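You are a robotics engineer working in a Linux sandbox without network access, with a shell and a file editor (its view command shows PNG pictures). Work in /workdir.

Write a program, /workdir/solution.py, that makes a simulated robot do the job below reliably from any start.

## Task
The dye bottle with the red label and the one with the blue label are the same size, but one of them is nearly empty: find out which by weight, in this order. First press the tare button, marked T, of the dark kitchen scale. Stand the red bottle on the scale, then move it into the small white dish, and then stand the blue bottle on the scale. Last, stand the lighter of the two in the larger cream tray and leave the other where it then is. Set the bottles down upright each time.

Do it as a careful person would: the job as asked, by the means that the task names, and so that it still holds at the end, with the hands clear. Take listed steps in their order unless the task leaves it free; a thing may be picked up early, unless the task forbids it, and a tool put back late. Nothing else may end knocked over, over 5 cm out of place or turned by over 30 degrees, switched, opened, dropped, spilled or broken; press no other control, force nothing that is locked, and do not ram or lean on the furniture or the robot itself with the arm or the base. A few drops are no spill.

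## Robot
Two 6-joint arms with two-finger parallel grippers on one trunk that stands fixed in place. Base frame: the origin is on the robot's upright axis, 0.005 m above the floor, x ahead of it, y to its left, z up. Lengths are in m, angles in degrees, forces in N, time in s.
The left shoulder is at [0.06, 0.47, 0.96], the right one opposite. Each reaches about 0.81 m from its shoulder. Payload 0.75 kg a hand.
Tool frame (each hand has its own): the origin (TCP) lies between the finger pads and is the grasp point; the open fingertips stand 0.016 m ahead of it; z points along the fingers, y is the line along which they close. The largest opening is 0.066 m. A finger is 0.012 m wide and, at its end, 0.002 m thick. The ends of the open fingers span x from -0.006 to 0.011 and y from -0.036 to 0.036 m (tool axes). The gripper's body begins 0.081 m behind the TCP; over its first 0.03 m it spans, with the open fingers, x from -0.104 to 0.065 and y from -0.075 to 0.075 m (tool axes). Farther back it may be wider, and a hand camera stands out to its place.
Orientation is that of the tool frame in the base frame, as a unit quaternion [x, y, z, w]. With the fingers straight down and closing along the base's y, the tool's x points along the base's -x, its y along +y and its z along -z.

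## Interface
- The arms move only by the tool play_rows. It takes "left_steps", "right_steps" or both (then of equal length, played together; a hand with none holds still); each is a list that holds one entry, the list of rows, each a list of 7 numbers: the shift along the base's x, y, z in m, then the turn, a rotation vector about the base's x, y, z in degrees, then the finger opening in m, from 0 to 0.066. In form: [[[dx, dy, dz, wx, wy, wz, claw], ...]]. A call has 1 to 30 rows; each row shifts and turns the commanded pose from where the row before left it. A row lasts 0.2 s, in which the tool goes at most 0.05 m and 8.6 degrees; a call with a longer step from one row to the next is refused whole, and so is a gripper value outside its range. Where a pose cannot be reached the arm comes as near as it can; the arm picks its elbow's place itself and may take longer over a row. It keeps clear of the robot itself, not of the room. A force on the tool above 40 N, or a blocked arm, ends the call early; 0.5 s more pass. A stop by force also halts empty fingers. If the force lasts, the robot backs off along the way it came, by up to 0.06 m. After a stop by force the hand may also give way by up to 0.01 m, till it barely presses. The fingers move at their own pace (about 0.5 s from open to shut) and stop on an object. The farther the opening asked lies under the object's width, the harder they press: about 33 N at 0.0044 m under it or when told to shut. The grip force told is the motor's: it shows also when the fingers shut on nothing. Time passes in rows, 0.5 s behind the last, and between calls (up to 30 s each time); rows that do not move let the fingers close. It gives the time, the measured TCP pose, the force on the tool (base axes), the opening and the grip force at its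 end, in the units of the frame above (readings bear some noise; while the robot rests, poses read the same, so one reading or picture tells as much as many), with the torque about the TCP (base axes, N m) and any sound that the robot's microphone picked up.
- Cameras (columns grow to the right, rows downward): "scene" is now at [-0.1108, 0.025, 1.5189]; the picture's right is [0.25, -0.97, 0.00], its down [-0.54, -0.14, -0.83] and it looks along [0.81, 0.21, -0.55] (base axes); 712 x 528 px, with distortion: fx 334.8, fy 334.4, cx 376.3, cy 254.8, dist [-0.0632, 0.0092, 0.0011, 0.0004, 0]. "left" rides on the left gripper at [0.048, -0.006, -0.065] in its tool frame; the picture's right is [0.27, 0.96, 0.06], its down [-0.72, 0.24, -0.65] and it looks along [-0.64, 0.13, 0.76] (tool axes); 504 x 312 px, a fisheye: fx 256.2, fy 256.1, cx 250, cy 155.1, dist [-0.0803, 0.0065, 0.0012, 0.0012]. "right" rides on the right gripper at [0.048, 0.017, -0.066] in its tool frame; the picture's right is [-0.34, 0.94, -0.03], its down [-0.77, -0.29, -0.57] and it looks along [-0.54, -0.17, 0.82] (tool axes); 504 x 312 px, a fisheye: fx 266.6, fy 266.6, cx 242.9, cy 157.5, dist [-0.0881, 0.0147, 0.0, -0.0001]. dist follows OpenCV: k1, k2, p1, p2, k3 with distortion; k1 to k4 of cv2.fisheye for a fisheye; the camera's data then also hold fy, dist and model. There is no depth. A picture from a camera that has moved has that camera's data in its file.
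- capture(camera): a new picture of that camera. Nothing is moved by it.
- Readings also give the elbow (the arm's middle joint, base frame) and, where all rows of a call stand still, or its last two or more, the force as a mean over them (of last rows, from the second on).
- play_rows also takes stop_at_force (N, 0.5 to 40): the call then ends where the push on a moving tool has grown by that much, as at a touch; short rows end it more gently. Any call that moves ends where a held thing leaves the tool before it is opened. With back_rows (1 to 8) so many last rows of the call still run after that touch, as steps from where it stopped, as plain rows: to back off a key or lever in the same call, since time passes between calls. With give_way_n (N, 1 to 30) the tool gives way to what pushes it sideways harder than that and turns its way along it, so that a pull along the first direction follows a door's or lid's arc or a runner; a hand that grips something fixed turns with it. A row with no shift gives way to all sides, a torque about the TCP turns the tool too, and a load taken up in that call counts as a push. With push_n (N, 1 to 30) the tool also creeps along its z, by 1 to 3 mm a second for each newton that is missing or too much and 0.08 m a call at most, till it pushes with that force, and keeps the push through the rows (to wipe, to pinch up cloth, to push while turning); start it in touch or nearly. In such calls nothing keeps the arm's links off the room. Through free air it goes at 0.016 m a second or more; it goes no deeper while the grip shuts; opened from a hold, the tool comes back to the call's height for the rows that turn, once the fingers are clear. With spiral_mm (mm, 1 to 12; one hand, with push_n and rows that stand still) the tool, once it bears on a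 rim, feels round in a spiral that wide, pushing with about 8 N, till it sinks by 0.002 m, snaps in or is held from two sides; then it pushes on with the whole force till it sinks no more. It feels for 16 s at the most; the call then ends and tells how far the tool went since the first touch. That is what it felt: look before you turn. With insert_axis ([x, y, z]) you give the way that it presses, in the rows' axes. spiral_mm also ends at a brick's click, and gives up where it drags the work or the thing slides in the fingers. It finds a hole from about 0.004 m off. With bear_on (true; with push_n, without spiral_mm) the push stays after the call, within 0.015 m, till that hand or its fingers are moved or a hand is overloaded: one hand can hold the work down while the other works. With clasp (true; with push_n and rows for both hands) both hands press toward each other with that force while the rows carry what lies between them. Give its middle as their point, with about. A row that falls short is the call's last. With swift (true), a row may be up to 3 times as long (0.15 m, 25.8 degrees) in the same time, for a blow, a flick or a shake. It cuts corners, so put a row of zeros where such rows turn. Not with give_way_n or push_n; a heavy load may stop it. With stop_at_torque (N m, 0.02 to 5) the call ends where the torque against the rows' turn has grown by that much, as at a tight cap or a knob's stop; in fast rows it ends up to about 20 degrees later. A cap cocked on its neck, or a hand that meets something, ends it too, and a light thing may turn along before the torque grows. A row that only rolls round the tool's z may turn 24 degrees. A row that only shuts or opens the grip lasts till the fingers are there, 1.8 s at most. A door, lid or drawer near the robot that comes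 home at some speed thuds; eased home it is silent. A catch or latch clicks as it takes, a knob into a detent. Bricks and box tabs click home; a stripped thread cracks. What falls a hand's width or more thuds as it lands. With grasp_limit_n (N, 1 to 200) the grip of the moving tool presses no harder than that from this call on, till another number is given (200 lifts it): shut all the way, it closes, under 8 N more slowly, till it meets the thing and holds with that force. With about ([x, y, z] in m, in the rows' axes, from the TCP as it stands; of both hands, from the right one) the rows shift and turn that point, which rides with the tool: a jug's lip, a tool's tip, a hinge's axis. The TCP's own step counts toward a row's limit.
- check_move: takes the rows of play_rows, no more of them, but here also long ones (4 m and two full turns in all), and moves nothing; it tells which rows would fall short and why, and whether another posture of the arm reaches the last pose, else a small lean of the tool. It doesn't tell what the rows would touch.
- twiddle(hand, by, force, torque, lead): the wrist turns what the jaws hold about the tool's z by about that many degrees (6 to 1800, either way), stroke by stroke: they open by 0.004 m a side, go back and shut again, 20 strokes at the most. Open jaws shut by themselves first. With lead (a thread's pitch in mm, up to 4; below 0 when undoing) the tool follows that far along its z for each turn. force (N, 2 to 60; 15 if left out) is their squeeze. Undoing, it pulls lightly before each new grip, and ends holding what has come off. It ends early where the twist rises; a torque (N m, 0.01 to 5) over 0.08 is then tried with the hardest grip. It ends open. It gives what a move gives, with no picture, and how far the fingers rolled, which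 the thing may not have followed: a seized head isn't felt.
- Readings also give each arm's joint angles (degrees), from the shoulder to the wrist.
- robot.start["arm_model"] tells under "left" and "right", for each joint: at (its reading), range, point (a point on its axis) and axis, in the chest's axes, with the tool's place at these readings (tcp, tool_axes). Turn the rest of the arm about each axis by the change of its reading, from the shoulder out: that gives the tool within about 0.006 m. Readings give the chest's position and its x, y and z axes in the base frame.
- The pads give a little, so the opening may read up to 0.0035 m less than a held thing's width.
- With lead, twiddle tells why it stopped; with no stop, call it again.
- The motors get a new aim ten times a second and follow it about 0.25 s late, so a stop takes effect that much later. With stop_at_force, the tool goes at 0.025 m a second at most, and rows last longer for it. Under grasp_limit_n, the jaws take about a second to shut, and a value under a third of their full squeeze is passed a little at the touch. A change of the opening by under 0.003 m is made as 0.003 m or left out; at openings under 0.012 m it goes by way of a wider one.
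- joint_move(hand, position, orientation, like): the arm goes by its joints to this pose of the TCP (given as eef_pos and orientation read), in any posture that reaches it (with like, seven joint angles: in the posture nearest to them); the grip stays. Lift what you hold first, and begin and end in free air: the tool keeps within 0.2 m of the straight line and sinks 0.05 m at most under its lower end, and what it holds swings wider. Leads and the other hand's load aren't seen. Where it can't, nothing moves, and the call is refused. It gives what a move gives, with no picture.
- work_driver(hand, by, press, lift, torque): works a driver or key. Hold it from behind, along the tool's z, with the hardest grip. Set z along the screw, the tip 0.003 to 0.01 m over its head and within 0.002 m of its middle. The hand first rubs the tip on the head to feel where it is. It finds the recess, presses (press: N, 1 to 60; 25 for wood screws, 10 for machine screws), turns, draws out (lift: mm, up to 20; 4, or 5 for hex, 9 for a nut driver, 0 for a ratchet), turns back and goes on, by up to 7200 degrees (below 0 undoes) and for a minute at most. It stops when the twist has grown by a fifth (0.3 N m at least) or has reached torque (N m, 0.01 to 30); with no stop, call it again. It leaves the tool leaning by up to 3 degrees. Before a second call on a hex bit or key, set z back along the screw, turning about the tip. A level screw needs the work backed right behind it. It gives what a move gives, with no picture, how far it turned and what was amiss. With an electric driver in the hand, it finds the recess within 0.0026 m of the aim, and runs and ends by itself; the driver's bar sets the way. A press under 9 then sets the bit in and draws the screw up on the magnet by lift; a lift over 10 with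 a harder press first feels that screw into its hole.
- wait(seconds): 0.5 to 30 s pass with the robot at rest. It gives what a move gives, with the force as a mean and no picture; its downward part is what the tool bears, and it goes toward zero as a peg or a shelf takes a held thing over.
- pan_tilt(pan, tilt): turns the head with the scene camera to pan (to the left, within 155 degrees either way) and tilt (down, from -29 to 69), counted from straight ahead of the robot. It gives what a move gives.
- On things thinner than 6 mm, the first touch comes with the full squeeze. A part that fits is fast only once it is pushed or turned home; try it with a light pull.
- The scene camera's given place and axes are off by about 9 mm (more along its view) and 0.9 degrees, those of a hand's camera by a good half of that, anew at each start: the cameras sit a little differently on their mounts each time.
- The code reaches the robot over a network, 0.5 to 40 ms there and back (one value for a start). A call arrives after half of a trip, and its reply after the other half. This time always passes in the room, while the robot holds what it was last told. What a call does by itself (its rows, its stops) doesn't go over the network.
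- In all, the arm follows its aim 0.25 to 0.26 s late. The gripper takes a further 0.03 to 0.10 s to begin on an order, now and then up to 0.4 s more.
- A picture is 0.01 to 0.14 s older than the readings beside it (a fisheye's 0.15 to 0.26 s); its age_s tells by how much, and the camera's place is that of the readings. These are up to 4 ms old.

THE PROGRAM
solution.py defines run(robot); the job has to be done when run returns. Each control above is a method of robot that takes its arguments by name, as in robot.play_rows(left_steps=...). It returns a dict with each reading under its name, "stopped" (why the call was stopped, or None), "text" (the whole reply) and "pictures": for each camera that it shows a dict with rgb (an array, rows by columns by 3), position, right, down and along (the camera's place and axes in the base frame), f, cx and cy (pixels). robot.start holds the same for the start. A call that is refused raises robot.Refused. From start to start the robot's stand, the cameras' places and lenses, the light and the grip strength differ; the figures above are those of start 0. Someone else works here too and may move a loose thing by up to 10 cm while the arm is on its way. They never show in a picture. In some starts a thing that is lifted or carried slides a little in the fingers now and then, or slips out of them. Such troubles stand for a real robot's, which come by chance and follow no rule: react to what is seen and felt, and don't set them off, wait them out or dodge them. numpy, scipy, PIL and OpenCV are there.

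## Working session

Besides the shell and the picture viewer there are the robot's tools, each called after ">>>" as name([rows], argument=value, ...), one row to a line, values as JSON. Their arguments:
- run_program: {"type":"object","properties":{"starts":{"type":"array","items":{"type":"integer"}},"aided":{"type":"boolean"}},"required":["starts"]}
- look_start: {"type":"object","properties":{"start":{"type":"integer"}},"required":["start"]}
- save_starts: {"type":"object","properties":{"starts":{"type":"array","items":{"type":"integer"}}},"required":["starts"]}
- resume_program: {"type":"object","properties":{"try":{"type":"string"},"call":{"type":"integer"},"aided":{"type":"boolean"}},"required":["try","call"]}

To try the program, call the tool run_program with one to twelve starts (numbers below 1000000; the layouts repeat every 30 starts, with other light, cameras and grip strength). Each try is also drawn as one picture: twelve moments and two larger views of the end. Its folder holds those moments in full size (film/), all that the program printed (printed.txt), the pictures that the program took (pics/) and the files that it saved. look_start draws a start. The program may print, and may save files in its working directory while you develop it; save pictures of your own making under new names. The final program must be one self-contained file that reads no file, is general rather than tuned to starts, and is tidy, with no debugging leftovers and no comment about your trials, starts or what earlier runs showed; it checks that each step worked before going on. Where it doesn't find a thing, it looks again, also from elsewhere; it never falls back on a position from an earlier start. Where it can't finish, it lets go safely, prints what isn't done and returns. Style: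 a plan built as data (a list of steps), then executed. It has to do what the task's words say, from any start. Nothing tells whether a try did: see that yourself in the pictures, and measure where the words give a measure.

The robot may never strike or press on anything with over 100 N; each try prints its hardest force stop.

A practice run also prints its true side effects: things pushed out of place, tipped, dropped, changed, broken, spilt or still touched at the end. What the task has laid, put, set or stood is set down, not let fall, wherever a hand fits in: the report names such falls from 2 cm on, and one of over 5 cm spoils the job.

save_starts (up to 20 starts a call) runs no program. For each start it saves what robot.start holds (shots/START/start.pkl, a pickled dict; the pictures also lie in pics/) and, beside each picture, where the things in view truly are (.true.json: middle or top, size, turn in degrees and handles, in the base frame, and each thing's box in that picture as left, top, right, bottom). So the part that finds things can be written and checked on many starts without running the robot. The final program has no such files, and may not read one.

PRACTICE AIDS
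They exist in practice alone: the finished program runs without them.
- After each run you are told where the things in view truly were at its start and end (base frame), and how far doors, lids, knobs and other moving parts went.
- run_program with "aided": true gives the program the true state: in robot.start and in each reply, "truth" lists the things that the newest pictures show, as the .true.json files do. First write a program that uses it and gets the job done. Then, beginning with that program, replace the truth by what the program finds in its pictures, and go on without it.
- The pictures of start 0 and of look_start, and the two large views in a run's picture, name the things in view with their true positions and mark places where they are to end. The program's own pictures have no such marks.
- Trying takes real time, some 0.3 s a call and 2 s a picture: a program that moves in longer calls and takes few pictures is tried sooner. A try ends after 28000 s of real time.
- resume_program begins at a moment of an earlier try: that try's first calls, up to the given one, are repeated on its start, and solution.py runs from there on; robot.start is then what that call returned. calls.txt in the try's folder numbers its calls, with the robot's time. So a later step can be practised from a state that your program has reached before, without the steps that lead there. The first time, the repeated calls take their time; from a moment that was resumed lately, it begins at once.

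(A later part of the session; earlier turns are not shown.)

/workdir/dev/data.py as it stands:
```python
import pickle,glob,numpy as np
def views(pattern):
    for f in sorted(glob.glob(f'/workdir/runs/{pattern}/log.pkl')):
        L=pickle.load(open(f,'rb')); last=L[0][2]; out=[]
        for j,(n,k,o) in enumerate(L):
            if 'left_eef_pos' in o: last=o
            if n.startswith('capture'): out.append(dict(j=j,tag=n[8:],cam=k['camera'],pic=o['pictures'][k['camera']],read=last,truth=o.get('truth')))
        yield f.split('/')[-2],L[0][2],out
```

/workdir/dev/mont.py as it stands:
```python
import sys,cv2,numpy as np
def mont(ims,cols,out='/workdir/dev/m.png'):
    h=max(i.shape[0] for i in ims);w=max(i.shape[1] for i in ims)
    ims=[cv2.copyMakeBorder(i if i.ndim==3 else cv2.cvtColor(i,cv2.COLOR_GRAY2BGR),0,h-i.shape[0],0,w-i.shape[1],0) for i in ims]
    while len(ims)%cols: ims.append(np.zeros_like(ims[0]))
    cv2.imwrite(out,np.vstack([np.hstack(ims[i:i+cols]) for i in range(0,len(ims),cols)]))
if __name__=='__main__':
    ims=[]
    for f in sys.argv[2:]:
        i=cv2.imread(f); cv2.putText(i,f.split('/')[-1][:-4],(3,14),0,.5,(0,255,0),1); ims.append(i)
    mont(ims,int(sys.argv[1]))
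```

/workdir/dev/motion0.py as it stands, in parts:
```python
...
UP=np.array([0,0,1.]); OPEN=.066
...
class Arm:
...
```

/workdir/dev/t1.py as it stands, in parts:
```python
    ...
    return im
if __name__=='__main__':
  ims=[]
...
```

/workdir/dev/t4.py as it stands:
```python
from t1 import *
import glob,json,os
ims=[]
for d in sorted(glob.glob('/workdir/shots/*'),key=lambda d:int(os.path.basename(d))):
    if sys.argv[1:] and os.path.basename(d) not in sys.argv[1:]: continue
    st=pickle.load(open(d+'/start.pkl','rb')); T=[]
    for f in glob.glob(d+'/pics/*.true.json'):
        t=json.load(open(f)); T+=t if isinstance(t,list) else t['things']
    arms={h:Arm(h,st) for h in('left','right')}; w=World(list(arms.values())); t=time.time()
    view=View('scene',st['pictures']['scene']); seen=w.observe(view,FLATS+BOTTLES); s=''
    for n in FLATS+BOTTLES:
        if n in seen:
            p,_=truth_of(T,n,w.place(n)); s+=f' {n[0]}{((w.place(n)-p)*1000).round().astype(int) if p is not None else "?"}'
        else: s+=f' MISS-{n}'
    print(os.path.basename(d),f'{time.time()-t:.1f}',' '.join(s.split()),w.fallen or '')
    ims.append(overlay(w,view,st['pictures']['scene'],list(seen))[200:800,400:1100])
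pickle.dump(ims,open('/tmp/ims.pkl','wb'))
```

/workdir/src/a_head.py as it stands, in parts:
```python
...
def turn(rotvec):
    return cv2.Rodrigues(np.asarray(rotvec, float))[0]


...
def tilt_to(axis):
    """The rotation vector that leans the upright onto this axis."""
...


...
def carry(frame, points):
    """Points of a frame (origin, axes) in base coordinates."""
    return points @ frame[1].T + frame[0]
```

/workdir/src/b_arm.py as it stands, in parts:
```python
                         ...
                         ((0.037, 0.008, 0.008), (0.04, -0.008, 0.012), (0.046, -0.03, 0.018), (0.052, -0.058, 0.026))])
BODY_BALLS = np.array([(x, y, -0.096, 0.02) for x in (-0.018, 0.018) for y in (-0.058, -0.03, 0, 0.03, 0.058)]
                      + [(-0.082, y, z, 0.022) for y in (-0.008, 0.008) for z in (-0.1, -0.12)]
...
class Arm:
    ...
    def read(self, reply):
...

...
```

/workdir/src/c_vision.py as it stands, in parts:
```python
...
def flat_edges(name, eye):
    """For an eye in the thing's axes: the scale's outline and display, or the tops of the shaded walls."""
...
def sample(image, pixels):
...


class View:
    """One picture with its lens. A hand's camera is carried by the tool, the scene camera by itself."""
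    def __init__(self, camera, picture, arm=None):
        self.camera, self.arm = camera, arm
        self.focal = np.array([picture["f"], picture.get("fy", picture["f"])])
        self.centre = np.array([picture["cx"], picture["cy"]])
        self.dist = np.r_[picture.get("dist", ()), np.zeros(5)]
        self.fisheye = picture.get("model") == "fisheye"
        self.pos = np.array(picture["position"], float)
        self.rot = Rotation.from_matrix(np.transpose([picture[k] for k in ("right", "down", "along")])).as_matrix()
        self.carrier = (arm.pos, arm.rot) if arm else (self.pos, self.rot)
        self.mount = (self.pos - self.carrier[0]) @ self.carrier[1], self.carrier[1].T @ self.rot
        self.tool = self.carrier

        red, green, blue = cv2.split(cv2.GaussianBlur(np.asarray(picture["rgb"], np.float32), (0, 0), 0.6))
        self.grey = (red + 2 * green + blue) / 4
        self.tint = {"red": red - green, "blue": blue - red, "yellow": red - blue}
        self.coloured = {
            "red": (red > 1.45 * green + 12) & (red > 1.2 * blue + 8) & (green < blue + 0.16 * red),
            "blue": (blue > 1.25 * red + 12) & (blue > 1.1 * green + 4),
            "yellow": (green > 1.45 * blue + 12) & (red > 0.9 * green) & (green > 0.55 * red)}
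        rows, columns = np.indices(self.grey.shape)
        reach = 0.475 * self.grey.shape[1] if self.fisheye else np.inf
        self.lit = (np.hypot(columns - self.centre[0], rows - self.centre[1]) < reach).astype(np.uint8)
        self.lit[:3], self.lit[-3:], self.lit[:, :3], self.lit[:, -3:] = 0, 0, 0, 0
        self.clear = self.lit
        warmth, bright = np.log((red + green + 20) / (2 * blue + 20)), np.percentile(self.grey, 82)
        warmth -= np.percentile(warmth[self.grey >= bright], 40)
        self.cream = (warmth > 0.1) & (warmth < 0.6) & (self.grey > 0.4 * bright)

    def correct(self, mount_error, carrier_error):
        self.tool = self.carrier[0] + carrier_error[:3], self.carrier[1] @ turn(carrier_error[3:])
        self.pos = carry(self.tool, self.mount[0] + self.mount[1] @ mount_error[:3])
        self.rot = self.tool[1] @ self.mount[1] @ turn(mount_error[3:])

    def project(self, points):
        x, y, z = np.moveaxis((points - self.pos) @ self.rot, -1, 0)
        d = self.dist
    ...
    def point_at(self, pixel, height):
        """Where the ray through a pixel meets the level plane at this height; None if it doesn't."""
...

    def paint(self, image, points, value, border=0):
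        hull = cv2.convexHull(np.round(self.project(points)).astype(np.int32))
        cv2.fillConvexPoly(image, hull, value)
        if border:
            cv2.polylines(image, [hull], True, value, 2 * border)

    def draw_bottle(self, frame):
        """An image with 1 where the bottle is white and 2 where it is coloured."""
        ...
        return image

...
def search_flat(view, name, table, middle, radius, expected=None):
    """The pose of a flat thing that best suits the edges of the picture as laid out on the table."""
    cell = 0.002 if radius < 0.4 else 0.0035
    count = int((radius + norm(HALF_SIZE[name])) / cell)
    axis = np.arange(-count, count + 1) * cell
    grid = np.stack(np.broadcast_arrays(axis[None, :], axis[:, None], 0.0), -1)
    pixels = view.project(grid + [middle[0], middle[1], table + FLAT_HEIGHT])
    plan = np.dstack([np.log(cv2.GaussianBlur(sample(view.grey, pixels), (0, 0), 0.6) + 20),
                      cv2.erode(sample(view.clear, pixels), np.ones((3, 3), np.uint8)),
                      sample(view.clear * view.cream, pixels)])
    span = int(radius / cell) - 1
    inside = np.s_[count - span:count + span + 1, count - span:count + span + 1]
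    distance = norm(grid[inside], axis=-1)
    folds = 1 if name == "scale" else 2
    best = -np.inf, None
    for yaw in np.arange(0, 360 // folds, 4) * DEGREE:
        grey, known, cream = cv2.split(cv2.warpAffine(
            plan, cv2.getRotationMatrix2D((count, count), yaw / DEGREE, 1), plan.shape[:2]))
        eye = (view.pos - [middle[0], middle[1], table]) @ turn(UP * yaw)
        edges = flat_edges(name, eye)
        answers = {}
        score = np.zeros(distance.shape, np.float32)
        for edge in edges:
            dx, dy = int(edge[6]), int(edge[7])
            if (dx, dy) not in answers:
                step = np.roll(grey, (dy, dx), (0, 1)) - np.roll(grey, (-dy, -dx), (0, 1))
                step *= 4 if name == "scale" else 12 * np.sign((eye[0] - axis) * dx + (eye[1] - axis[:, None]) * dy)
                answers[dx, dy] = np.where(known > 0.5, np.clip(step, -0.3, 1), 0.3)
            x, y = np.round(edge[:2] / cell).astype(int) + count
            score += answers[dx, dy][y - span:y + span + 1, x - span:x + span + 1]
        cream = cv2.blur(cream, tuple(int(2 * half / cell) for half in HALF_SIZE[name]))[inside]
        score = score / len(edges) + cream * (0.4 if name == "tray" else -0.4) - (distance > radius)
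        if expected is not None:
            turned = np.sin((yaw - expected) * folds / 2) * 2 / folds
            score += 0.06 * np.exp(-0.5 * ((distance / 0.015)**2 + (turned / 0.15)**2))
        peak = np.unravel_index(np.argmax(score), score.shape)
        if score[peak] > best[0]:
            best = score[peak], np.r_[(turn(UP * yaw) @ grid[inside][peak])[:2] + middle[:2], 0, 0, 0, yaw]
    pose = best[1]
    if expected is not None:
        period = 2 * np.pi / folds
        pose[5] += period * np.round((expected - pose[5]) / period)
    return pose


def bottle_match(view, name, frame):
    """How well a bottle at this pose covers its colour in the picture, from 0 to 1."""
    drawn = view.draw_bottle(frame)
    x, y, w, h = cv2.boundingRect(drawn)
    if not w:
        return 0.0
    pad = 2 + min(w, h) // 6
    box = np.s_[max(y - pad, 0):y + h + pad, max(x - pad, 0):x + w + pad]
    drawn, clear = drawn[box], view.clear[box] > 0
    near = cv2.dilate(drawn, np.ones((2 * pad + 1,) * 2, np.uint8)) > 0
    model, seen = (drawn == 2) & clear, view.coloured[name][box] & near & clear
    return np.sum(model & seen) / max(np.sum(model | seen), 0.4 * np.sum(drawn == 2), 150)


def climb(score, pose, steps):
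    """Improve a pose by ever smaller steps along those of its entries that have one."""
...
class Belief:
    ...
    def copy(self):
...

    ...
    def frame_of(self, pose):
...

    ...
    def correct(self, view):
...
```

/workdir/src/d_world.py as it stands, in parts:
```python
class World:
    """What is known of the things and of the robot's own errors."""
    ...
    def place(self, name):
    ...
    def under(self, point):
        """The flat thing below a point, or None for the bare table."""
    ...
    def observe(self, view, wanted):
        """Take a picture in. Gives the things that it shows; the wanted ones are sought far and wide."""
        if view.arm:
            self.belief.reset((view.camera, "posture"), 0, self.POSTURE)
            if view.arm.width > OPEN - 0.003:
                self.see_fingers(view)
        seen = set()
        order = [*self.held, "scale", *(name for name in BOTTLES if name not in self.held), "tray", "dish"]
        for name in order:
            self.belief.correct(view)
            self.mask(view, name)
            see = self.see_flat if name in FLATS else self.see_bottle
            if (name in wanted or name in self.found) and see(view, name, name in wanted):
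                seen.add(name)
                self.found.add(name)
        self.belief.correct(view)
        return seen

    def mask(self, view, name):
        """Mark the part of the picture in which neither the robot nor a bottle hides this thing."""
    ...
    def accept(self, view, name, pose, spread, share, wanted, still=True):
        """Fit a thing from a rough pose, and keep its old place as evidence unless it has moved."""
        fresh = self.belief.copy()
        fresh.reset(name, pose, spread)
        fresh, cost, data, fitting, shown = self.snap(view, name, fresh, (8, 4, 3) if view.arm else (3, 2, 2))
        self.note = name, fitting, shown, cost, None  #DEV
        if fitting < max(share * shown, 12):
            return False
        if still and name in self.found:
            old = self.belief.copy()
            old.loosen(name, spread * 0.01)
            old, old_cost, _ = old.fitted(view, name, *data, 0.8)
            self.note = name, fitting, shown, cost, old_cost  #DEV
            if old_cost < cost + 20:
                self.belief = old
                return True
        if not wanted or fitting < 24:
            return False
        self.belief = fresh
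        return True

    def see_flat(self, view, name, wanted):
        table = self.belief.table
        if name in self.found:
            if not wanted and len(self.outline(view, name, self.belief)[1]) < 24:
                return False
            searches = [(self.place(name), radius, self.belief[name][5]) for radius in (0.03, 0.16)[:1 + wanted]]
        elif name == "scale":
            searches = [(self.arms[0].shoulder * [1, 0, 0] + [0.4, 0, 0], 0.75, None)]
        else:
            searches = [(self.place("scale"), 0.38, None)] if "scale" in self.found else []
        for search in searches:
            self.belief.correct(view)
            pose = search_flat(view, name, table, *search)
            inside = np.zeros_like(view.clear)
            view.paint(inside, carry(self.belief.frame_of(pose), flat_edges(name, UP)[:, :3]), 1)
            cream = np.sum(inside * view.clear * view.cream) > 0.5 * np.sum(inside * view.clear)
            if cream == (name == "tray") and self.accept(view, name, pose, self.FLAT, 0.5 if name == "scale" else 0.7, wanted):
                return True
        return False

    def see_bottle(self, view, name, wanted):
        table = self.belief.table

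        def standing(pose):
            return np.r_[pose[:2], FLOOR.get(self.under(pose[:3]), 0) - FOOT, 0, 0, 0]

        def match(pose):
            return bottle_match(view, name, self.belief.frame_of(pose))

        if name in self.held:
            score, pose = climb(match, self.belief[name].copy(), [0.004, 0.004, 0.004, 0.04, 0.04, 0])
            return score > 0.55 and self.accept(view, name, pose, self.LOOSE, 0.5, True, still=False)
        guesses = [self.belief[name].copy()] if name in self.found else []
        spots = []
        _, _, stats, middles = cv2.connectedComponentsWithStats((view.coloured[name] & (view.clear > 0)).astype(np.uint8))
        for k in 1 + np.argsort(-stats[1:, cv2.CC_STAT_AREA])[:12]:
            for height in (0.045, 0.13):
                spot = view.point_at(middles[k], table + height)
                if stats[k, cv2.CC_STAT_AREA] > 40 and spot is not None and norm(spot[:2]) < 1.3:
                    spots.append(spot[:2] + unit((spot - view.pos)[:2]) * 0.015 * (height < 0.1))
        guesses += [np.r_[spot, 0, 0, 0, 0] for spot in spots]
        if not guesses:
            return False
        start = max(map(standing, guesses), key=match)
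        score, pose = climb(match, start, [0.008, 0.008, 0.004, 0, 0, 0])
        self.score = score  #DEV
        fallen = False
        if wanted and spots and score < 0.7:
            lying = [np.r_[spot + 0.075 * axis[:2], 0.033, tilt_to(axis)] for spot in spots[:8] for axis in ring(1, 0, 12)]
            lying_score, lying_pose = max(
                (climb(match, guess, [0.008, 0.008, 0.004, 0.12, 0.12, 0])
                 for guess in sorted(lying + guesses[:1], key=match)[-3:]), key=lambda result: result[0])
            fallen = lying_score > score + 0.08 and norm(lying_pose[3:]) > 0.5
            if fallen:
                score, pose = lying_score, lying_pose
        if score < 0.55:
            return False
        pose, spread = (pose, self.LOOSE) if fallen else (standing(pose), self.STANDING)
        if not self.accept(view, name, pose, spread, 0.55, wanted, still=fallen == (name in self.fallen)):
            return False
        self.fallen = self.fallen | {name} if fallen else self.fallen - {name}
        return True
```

View /workdir/dev/m.png

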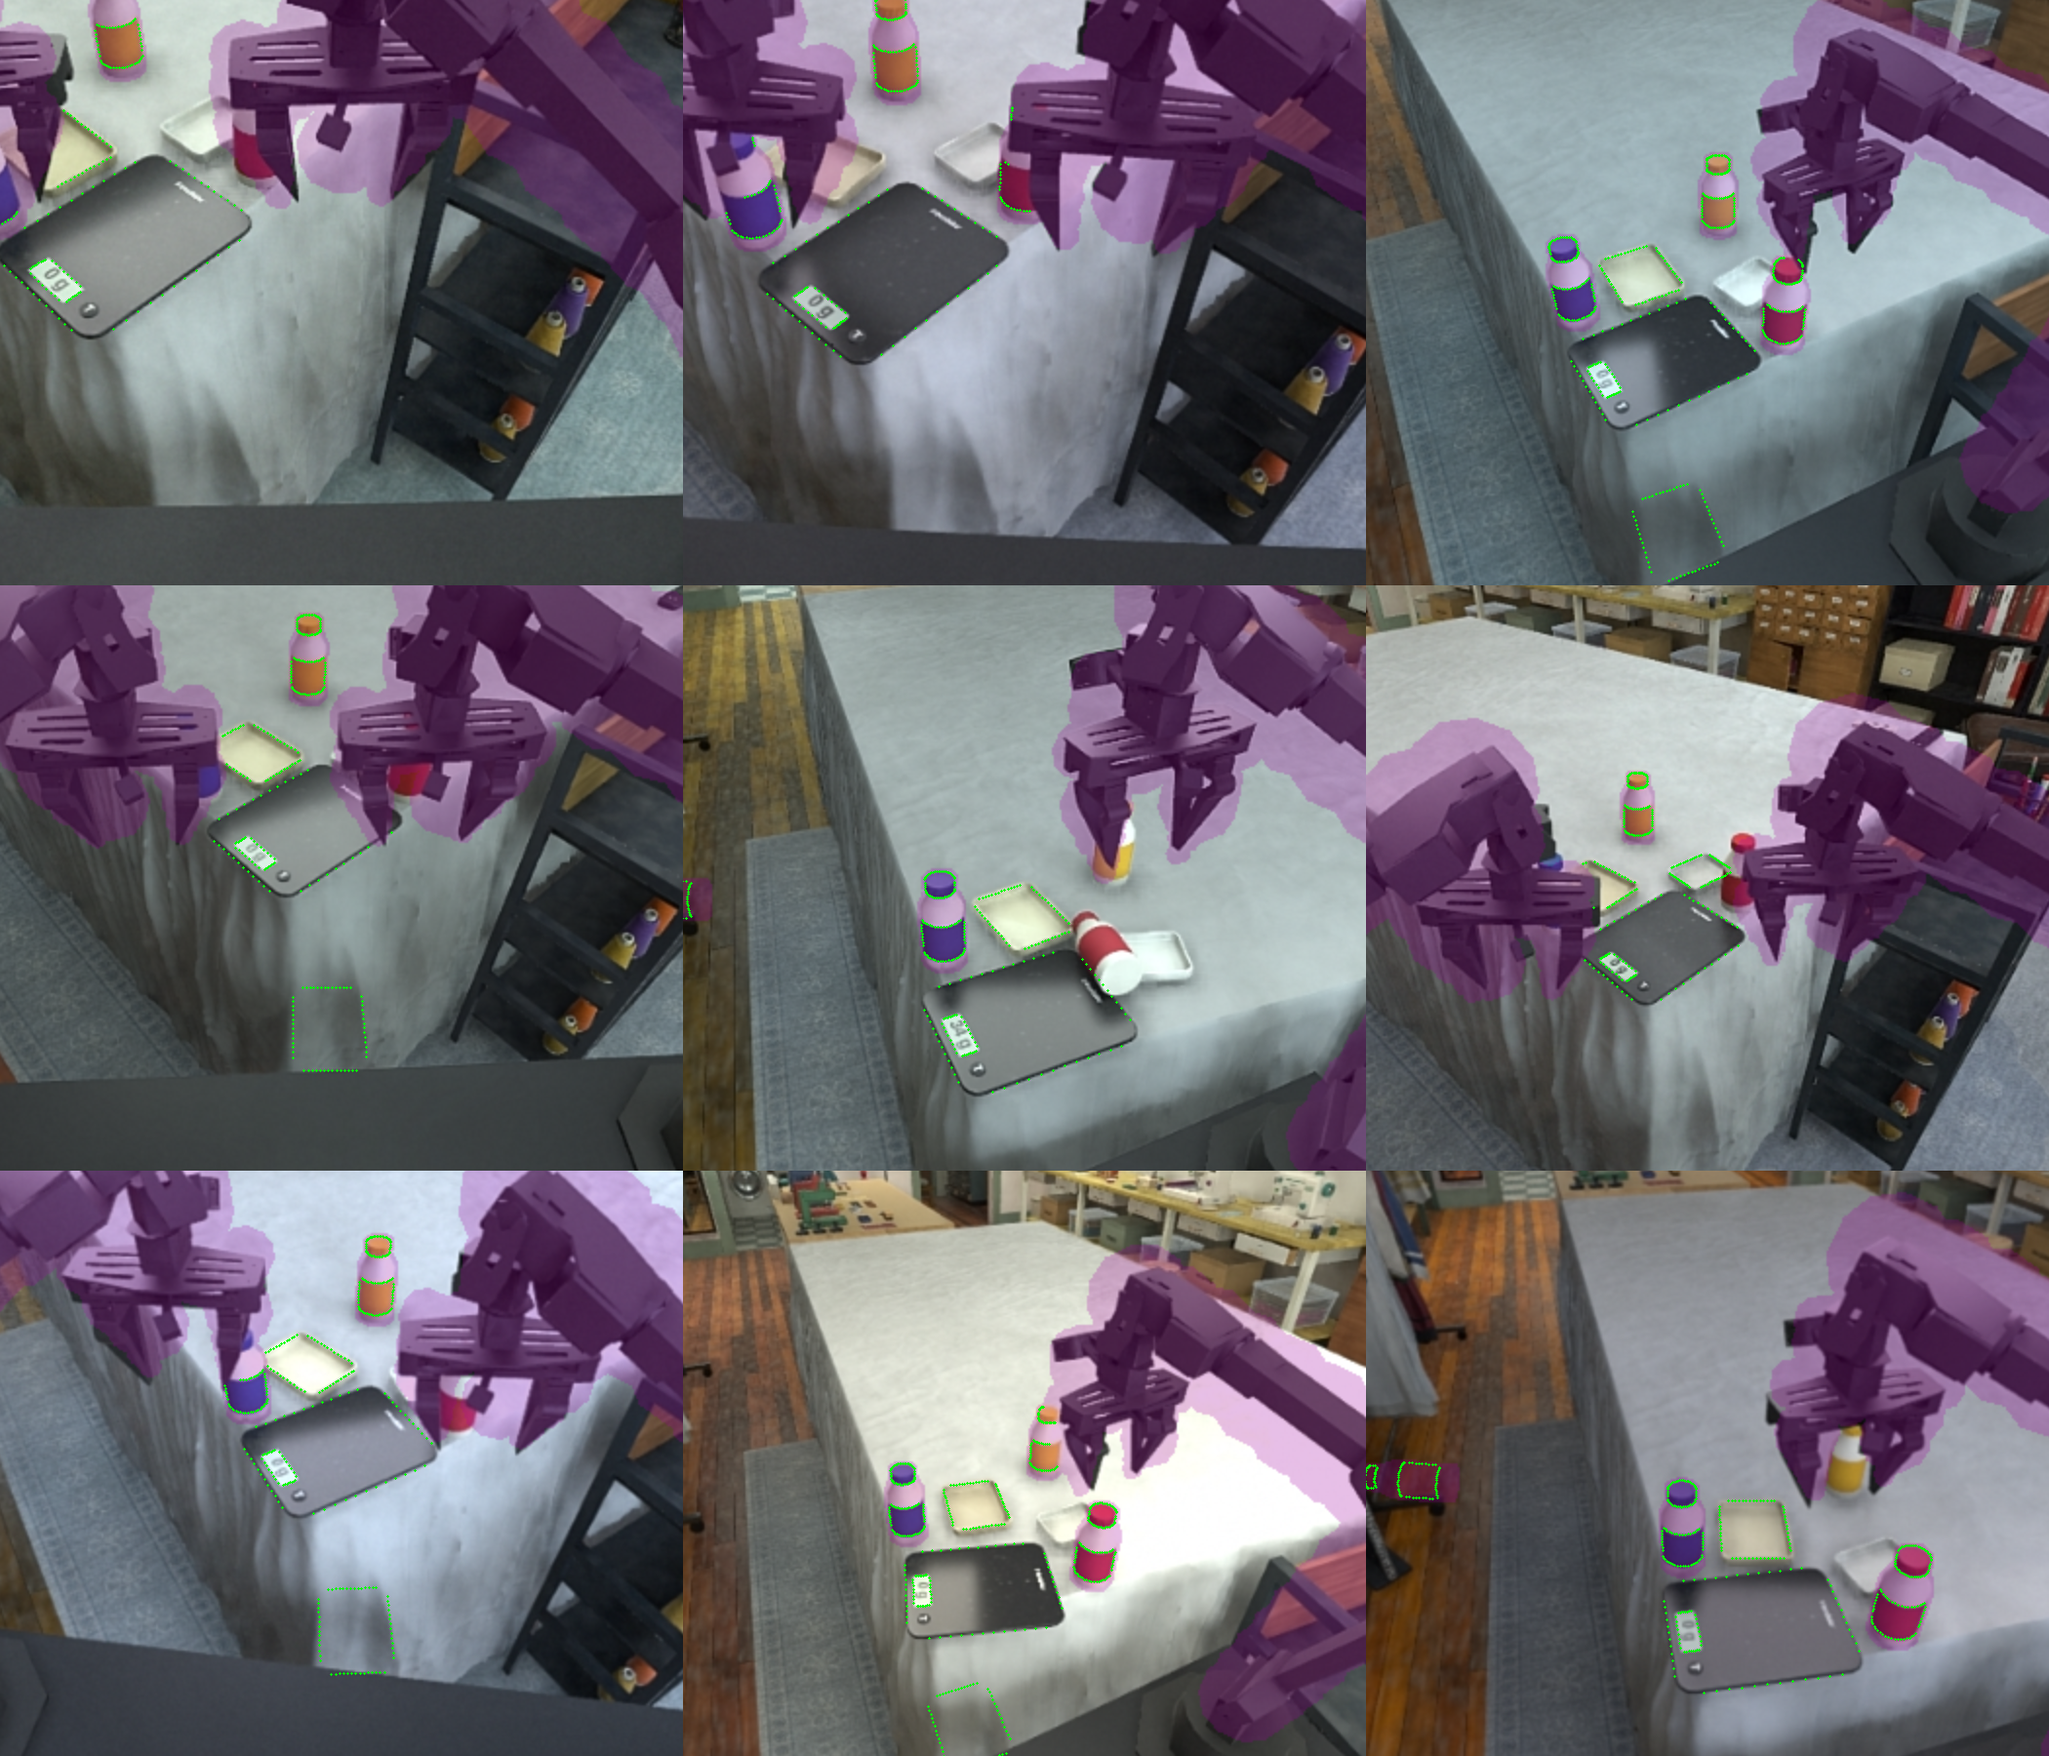

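```bash
cd /workdir && python3 - <<'E'
s=open('src/c_vision.py').read()
a=s.index('        self.coloured = {'); b=s.index('        rows, columns = np.indices')
s=s[:a]+'''        warmth, bright = np.log((red + green + 20) / (2 * blue + 20)), np.percentile(self.grey, 82)
        warmth -= np.percentile(warmth[self.grey >= bright], 40)
        self.pale = (abs(warmth) < 0.3) & (abs(red - green) < 0.3 * self.grey) & (self.grey > 0.3 * bright)
        self.coloured = {
            "red": (red > 1.45 * green + 12) & (red > 1.2 * blue + 8) & (green < blue + 0.16 * red),
            "blue": (blue > 1.25 * red + 12) & (blue > 1.1 * green + 4),
            "yellow": (green > 1.45 * blue + 12) & (red > 0.9 * green) & (green > 0.55 * red),
            "tray": (warmth > 0.1) & (warmth < 0.6) & (self.grey > 0.4 * bright),
            "dish": (abs(warmth) < 0.1) & (self.grey > 0.8 * bright),
            "scale": (abs(warmth) < 0.25) & (self.grey < 0.8 * bright)}
'''+s[b:]
a=s.index('        warmth, bright = np.log',s.index('self.clear = self.lit')); b=s.index('\n    def correct(self, mount_error')
s=s[:a]+s[b:]
s=s.replace("view.clear * view.cream, pixels","view.clear * (view.coloured[name] - np.float32(view.coloured[\"tray\"] & (name != \"tray\"))), pixels")
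s=s.replace('cream * (0.4 if name == "tray" else -0.4)','0.3 * cream').replace('cream','colour')
s=s.replace('''    return np.sum(model & seen) / max(np.sum(model | seen), 0.4 * np.sum(drawn == 2), 150)''','''    white = (drawn == 1) & clear
    whiteness = (np.sum(white & view.pale[box]) + 1) / (np.sum(white) + 1)
    return np.sum(model & seen) / max(np.sum(model | seen), 0.4 * np.sum(drawn == 2), 150) * min(whiteness + 0.3, 1)''')
open('src/c_vision.py','w').write(s)
s=open('src/d_world.py').read()
s=s.replace("view.cream",'view.coloured["tray"]').replace("(8, 4, 3) if view.arm else (3, 2, 2)","(8, 4, 4) if view.arm else (3, 2, 3)")
open('src/d_world.py','w').write(s)
s=open('src/b_arm.py').read()
s=s.replace("(-0.058, -0.03, 0, 0.03, 0.058)","(-0.062, -0.03, 0, 0.03, 0.062)")
open('src/b_arm.py','w').write(s)
s=open('dev/t1.py').read()
s=s.replace("if __name__","""_acc=World.accept
def acc(self,view,name,pose,*a,**k):
    r=_acc(self,view,name,pose,*a,**k)
    if name in os.environ.get('DBG',''): print('    ',view.camera,r,self.note,(pose*[1000,1000,1000,57,57,57]).round(),round(getattr(self,'score',0),2) if name in BOTTLES else '')
    return r
World.accept=acc
import os
if __name__""")
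open('dev/t1.py','w').write(s)
E
cd dev; export OMP_NUM_THREADS=1; DBG=dish python3 t4.py | sed 's/np.int64//g;s/np.float64//g' | awk '/^    /{printf "%s %s %s | ",$2,$4,$5; next}{print}' | sed -E 's/ [stb]\[[^]]*\]//g'; DBG=red python3 t4.py 18 48 78 108
```

```text
True (49), 51, | 0 2.0 d[11 0 -4] r[11 1 -4] y[241 187 -4] 
False (26), 42, | 1 2.1 MISS-dish r[ 5 5 -7] y[ 4 4 -7] 
2 1.6 MISS-scale MISS-tray MISS-dish MISS-red y[226 167 8] 
False (26), 56, | 3 2.4 MISS-dish r[9 1 2] MISS-yellow 
False (32), 56, | 4 2.5 MISS-tray MISS-dish r[-2 11 1] y[221 188 1] 
True (46), 56, | 5 2.5 d[ 9 -2 -18] r[ 11 0 -18] y[249 160 -18] 
False (30), 56, | 6 2.6 MISS-tray MISS-dish MISS-red y[203 171 12] 
True (40), 56, | 7 2.1 d[-335 269 -9] r[-11 1 -9] y[-9 2 -9] 
8 1.4 MISS-scale MISS-tray MISS-dish r[ 5 0 -12] y[ 7 2 -12] 
True (32), 34, | 9 2.1 d[-8 -5 4] r[-6 -4 5] y[280 -77 5] 
True (52), 53, | 10 2.4 d[ -2 -14 12] r[ -5 -13 12] y[ -1 -15 12] 
True (38), 38, | 11 2.6 d[-5 14 -4] r[-5 13 -3] MISS-yellow 
False (32), 56, | 12 2.8 MISS-dish r[ 7 -3 -9] MISS-yellow 
13 1.5 MISS-scale MISS-tray MISS-dish MISS-red MISS-blue y[276 124 -9] 
True (33), 33, | 14 2.6 d[ 5 -15 0] r[ 5 -15 0] y[ 5 -19 1] 
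15 1.4 MISS-scale MISS-tray MISS-dish MISS-red y[243 164 8] 
True (48), 48, | 16 2.6 d[ 2 -5 -3] MISS-red MISS-blue y[235 164 -2] 
True (50), 56, | 17 2.7 d[ 9 -16 7] r[ 7 -12 8] y[238 157 8] 
False (30), 56, | 18 2.7 MISS-dish MISS-red MISS-yellow 
True (36), 36, | 19 2.4 d[5 6 5] MISS-red y[254 159 6] 
True (34), 34, | 20 2.2 d[-15 10 10] r[-14 10 11] y[-14 9 11] 
True (52), 56, | 21 2.4 d[ 11 -11 3] MISS-red MISS-blue y[247 150 4] 
True (41), 43, | 22 2.2 d[13 6 -9] r[13 7 -9] y[247 175 -9] 
False (32), 56, | 23 2.4 MISS-dish MISS-red y[253 151 14] 
True (52), 53, | 24 2.2 d[-6 0 4] r[-7 0 5] y[239 155 5] 
True (41), 41, | 25 2.0 d[ 0 3 -3] MISS-red y[237 166 -3] 
True (42), 56, | 26 2.2 d[-422 66 0] MISS-red y[258 139 0] 
True (43), 43, | 27 2.2 d[ 21 15 -16] r[ 21 15 -15] y[256 187 -15] 
False (29), 56, | 28 2.3 MISS-dish MISS-red y[225 164 13] 
29 1.4 MISS-scale MISS-tray MISS-dish MISS-red y[264 163 -15] 
True (31), 31, | 31 2.4 d[ -1 -16 -2] r[ 1 -15 -2] y[ -1 -17 -2] 
True (30), 30, | 33 2.4 d[-2 -2 5] r[-2 -3 5] y[ 1 -1 5] 
True (31), 31, | 39 2.1 d[ 1 9 -2] r[ 1 8 -1] y[ 5 10 -1] 
False (19), 37, | 42 1.9 MISS-dish r[ 13 -11 2] MISS-yellow 
False (30), 56, | 43 2.0 MISS-tray MISS-dish r[-12 1 1] MISS-blue y[253 128 1] 
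True (28), 29, | 44 2.3 d[-4 12 -7] r[-3 12 -6] y[-4 12 -6] 
False (32), 56, | 48 2.5 MISS-dish MISS-red MISS-yellow 
False (26), 42, | 63 2.6 MISS-dish r[-4 10 -6] MISS-yellow 
False (30), 56, | 78 2.3 MISS-dish MISS-red MISS-yellow 
False (33), 56, | 108 2.4 MISS-dish MISS-red MISS-yellow 
18 2.4 s[ 8 -7 9] t[ 9 -6 9] MISS-dish MISS-red b[ 7 -6 9] MISS-yellow 
48 2.7 s[-12 6 18] t[-11 3 18] MISS-dish MISS-red b[-10 4 18] MISS-yellow 
78 2.7 s[14 4 -5] t[15 4 -5] MISS-dish MISS-red b[15 4 -5] MISS-yellow 
108 2.6 s[ -2 -17 -5] t[ -3 -24 -5] MISS-dish MISS-red b[ 1 -23 -5] MISS-yellow 
```

```bash
cd /workdir && python3 - <<'E'
s=open('src/c_vision.py').read()
s=s.replace(''',
            "scale": (abs(warmth) < 0.25) & (self.grey < 0.8 * bright)}''','}')
s=s.replace('''                      sample(view.clear * (view.coloured[name] - np.float32(view.coloured["tray"] & (name != "tray"))), pixels)])''','''                      sample(view.clear * view.coloured.get(name, False), pixels)])''')
a=s.index("        if score[peak] > best[0]:"); b=s.index("\n\ndef bottle_match")
s=s[:a]+'''        peaks.append((score[peak], np.r_[(turn(UP * yaw) @ grid[inside][peak])[:2] + middle[:2], 0, 0, 0, yaw]))
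    poses = []
    for _, pose in sorted(peaks, key=lambda peak: -peak[0]):
        if all(norm((pose - other)[:2]) > 0.015 for other in poses):
            poses.append(pose)
    return poses[:4]
'''+s[b:]
s=s.replace("    best = -np.inf, None\n    for yaw in np.arange(0, 360 // folds, 4) * DEGREE:","    peaks = []\n    for yaw in (expected or 0) + np.arange(-180 // folds, 180 // folds, 3) * DEGREE:")
s=s.replace("The pose of a flat thing that best suits","The poses of a flat thing that best suit")
open('src/c_vision.py','w').write(s)
s=open('src/d_world.py').read()
a=s.index("            pose = search_flat("); b=s.index("        return False\n\n    def see_bottle")
s=s[:a]+'''            for pose in search_flat(view, name, table, *search):
                near = name in self.found and norm((pose - self.belief[name])[:2]) < 0.015
                if name != "scale":
                    inside = np.zeros_like(view.clear)
                    view.paint(inside, carry(self.belief.frame_of(pose), flat_edges(name, UP)[:, :3]), 1)
                    inside &= view.clear
                    cream, white = (np.sum(inside & view.coloured[k]) / max(inside.sum(), 1) for k in ("tray", "dish"))
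                    if (cream > 0.5) != (name == "tray") or not near and cream + white < 0.4:
                        continue
                share = 0.55 if name == "scale" else 0.8 if name == "dish" and not near else 0.65
                if self.accept(view, name, pose, self.FLAT, share, wanted):
                    return True
'''+s[b:]
s=s.replace('''        self.note = name, fitting, shown, cost, None  #DEV
''','''        self.note = name, int(fitting), shown, round(float(cost)if cost<1e9 else -1), None  #DEV
        self.belief.correct(view)
''').replace("self.note = name, fitting, shown, cost, old_cost  #DEV","self.note = name, int(fitting), shown, round(cost), round(old_cost)  #DEV\n            self.belief.correct(view)")
open('src/d_world.py','w').write(s)
E
cd dev; cat > t5.py <<'E'
from t1 import *
st=pickle.load(open('/workdir/shots/18/start.pkl','rb'))
arms={h:Arm(h,st) for h in('left','right')}; w=World(list(arms.values()))
view=View('scene',st['pictures']['scene']); seen=w.observe(view,FLATS+BOTTLES)
import t1
oc=t1.climb
def cl(s,p,k):
    r=oc(s,p,k); print(round(s(p),2),p*[1000,1000,1000,57,57,57],round(r[0],2),r[1]*[1000,1000,1000,57,57,57]); R.append(r); return r
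R=[];t1.climb=cl
w.mask(view,'red'); w.see_bottle(view,'red',True)
u=view.project(np.array([.39,-.38,.94])).astype(int); c=lambda i:cv2.resize(i[u[1]-50:u[1]+50,u[0]-50:u[0]+50].astype('u1'),None,fx=5,fy=5,interpolation=0)
mont([c(st['pictures']['scene']['rgb'][:,:,::-1]),c(view.coloured['red']*255+view.pale*80),c(view.draw_bottle(w.belief.frame_of(max(R,key=lambda r:r[0])[1]))*120)],3)
E
python3 t5.py
```

```text
0.37 [ 406.2 -412.   121.     0.     0.     0. ] 0.45 [ 414.2 -419.   126.     0.     0.     0. ]
0.43 [ 471.2 -374.5   33.   -44.8   77.5    0. ] 0.5 [ 463.2 -383.4   25.   -44.8   78.4    0. ]
0.46 [ 368.7 -476.9   33.    77.5  -44.8    0. ] 0.48 [ 368.7 -476.9   27.    77.5  -41.3    0. ]
0.46 [ 443.7 -347.    33.   -77.5   44.8    0. ] 0.48 [ 451.7 -347.    25.   -77.5   43.9    0. ]
```

View /workdir/dev/m.png

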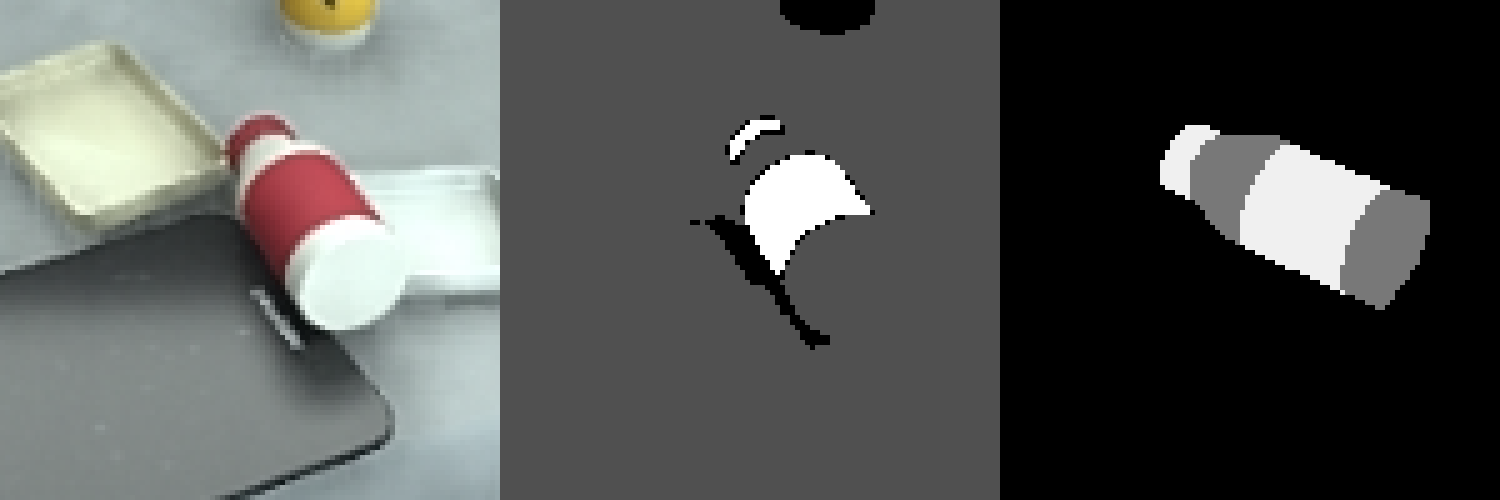

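```bash
cd /workdir && python3 - <<'E'
s=open('src/d_world.py').read()
a=s.index("    def see_bottle(")
s=s[:a]+'''    def see_bottle(self, view, name, wanted):
        def standing(pose):
            return np.r_[pose[:2], FLOOR.get(self.under(pose[:3]), 0) - FOOT, 0, 0, 0]

        def lying(guess):
            axis = turn(UP * guess[3]) @ turn([0, guess[4], 0])[:, 0]
            return np.r_[guess[:3] - axis * (LABEL_TOP + LABEL_FOOT) / 2, tilt_to(axis)]

        def match(pose):
            return bottle_match(view, name, self.belief.frame_of(pose))

        def spots(height):
            points = [view.point_at(pixel, self.belief.table + height) for pixel in view.blobs(name)]
            return [point for point in points if point is not None and norm(point - self.place("scale")) < 0.65]

        if name in self.held:
            score, pose = climb(match, self.belief[name].copy(), [0.004, 0.004, 0.004, 0.04, 0.04, 0])
            self.score = score  #DEV
            return score > 0.55 and self.accept(view, name, pose, self.LOOSE, 0.5, True, still=False)
        guesses = spots(0.05) + spots(0.13) + [self.belief[name]] * (name in self.found)
        if not guesses:
            return False
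        score, pose = climb(match, max(map(standing, guesses), key=match), [0.008, 0.008, 0.004, 0, 0, 0])
        fallen = False
        if wanted and score < 0.7:
            guesses = [np.r_[spot[:2], 0.034, yaw, 0, 0] for spot in spots(0.034) for yaw in np.arange(0, 360, 20) * DEGREE]
            guesses = [(match(lying(guess)), guess) for guess in guesses]
            for rough, guess in sorted(guesses, key=lambda pair: -pair[0])[:18]:
                if rough > 0.2:
                    fine, guess = climb(lambda trial: match(lying(trial)), guess, [0.006, 0.006, 0.004, 0.1, 0.06, 0])
                    if fine > score + 0.08 * (not fallen):
                        score, pose, fallen = fine, lying(guess), True
        self.score = score  #DEV
        if score < 0.55:
            return False
        pose, spread = (pose, self.LOOSE) if fallen else (standing(pose), self.STANDING)
        if not self.accept(view, name, pose, spread, 0.55, wanted, still=fallen == (name in self.fallen)):
            return False
        self.fallen = self.fallen | {name} if fallen else self.fallen - {name}
        return True
'''
s=s.replace('''            if (name in wanted or name in self.found) and see(view, name, name in wanted):
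                seen.add(name)
                self.found.add(name)
''','''            if (name in wanted or name in self.found) and see(view, name, name in wanted):
                seen.add(name)
                self.found.add(name)
            if "scale" not in self.found:
                break
''').replace('''[(self.place("scale"), 0.38, None)] if "scale" in self.found else []''','''[(self.place("scale"), 0.38, None)]''')
open('src/d_world.py','w').write(s)
s=open('src/c_vision.py').read()
s=s.replace('''    def paint(self''','''    def blobs(self, colour):
        """The middles of the largest patches of a colour."""
        _, _, stats, middles = cv2.connectedComponentsWithStats(self.clear & self.coloured[colour])
        areas = stats[1:, cv2.CC_STAT_AREA]
        return [middles[k + 1] for k in np.argsort(-areas)[:20] if areas[k] > 40]

    def paint(self''')
open('src/c_vision.py','w').write(s)
E
cd dev;  export OMP_NUM_THREADS=1; (python3 t4.py | sed -E 's/ y\[[^]]*\]//g') & python3 t1.py '008_start[578]' > /tmp/o1; wait
```

```text
0 3.3 s[ 9 3 -3] t[10 0 -3] d[ 9 0 -3] r[ 8 1 -3] b[10 2 -3] 
1 3.2 s[ 6 6 -6] t[ 5 4 -6] d[ 2 5 -6] r[ 4 6 -7] b[ 5 4 -7] 
2 2.7 s[ -4 -13 14] t[ -2 -14 14] d[ -5 -15 14] MISS-red b[ -2 -14 14] 
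3 2.6 s[6 2 3] t[7 4 3] MISS-dish r[8 1 3] b[7 3 2] MISS-yellow 
4 2.7 s[-5 11 0] MISS-tray d[-5 13 0] MISS-red b[-8 12 1] 
5 2.6 s[ 9 2 -17] t[ 8 0 -17] d[ 7 -2 -17] r[ 10 0 -17] b[ 11 2 -17] 
6 2.5 s[ 18 -1 -17] t[ 19 -5 -17] d[ 17 -6 -17] r[ 16 -4 -17] b[ 22 -4 -17] 
7 2.5 s[-13 3 -8] t[-14 3 -8] MISS-dish r[-12 2 -8] b[-12 4 -8] 
8 2.7 s[ -9 -1 -11] t[ -9 -3 -11] MISS-dish r[ -8 -1 -11] b[ -9 -2 -11] 
9 2.8 s[-8 -3 4] t[-8 -4 4] d[-9 -4 4] r[-7 -4 5] b[-7 -3 5] 
10 2.9 s[ -4 -11 13] t[ -1 -15 13] d[ -4 -15 13] r[ -6 -14 13] b[ -1 -11 13] 
11 3.3 s[-8 15 -4] t[-7 15 -4] d[-6 14 -4] r[-7 13 -3] b[-7 15 -3] MISS-yellow 
12 3.3 s[ 6 0 -10] t[ 5 -1 -10] d[ 8 -1 -10] r[ 7 -2 -9] b[ 6 0 -9] MISS-yellow 
13 3.7 s[ 3 -1 -10] t[ 4 -3 -10] d[-462 96 -10] MISS-red MISS-blue 
14 3.5 s[ 4 -13 0] t[ 3 -18 0] d[ 3 -15 0] r[ 3 -15 1] b[ 5 -15 1] 
15 3.2 s[-5 -7 13] t[-2 -8 13] MISS-dish MISS-red b[-3 -8 13] 
16 3.6 s[ 1 -4 -3] t[ 3 -6 -3] d[ 1 -5 -3] MISS-red MISS-blue 
17 3.3 s[ 9 -9 7] t[ 13 -13 7] d[ 8 -16 7] r[ 7 -11 8] MISS-blue 
18 4.4 s[10 -7 11] t[-1 -8 11] MISS-dish r[ 19 -12 4] b[10 -7 11] MISS-yellow {'red'}
19 3.6 s[4 7 5] t[5 5 5] d[4 6 5] MISS-red b[5 7 6] 
20 3.5 s[-16 12 11] t[-16 11 11] d[-17 11 11] r[-16 11 12] b[-14 10 12] 
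21 3.6 s[ 8 -9 2] t[ 11 -13 2] d[ 9 -11 2] r[ 6 -11 3] MISS-blue 
22 3.4 s[11 8 -8] t[11 7 -8] d[10 6 -8] r[10 6 -8] b[12 7 -8] 
23 3.6 s[-1 4 14] t[ 1 3 14] MISS-dish MISS-red b[-1 2 14] 
24 3.2 s[-7 2 5] t[-4 0 5] d[-8 -1 5] r[-8 -1 5] b[-3 2 6] 
25 3.6 s[-2 2 -3] t[-2 2 -3] d[-1 3 -3] MISS-red b[-2 3 -3] 
26 3.8 s[-8 4 2] t[-8 3 2] MISS-dish MISS-red b[-8 4 2] 
27 3.3 s[ 17 13 -16] t[ 17 15 -16] d[ 21 15 -16] r[ 21 14 -15] MISS-blue 
28 4.0 s[-6 -5 12] t[-4 -7 12] MISS-dish MISS-red b[-3 -5 13] 
29 3.7 s[ 1 -4 -11] t[ 1 -5 -11] MISS-dish MISS-red b[ 1 -3 -11] 
31 2.9 s[ 1 -14 -1] t[ -1 -15 -1] d[ -3 -14 -1] r[ -1 -14 -2] b[ 1 -15 -2] 
33 3.3 s[-4 -1 5] t[-3 0 5] d[-3 -1 5] r[-3 -2 5] b[-4 0 5] 
39 3.4 s[-2 10 -2] t[-1 9 -2] d[ 0 10 -2] r[-1 9 -1] b[-2 11 -1] 
42 3.1 s[ 12 -10 2] t[ 13 -10 2] d[12 -9 2] r[ 13 -11 3] b[ 12 -10 3] MISS-yellow 
43 3.3 s[-12 3 0] MISS-tray d[-12 3 0] r[-12 2 1] MISS-blue 
44 3.2 s[-5 13 -6] t[-5 12 -6] d[-6 13 -6] r[-5 13 -5] b[-4 13 -5] 
48 3.7 s[-12 6 18] t[-12 2 18] d[-16 5 18] r[-7 -2 11] b[-10 3 18] MISS-yellow {'red'}
63 3.5 s[-6 11 -6] t[-5 13 -6] d[-7 12 -6] r[-5 10 -6] b[-6 12 -6] 
78 4.0 s[13 4 -4] t[15 3 -4] MISS-dish r[ 22 -1 -11] b[15 4 -5] MISS-yellow {'red'}
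108 4.4 s[ -2 -18 -5] t[ -3 -25 -5] MISS-dish r[ 0 -26 -11] b[ 1 -24 -5] MISS-yellow {'red'}
```

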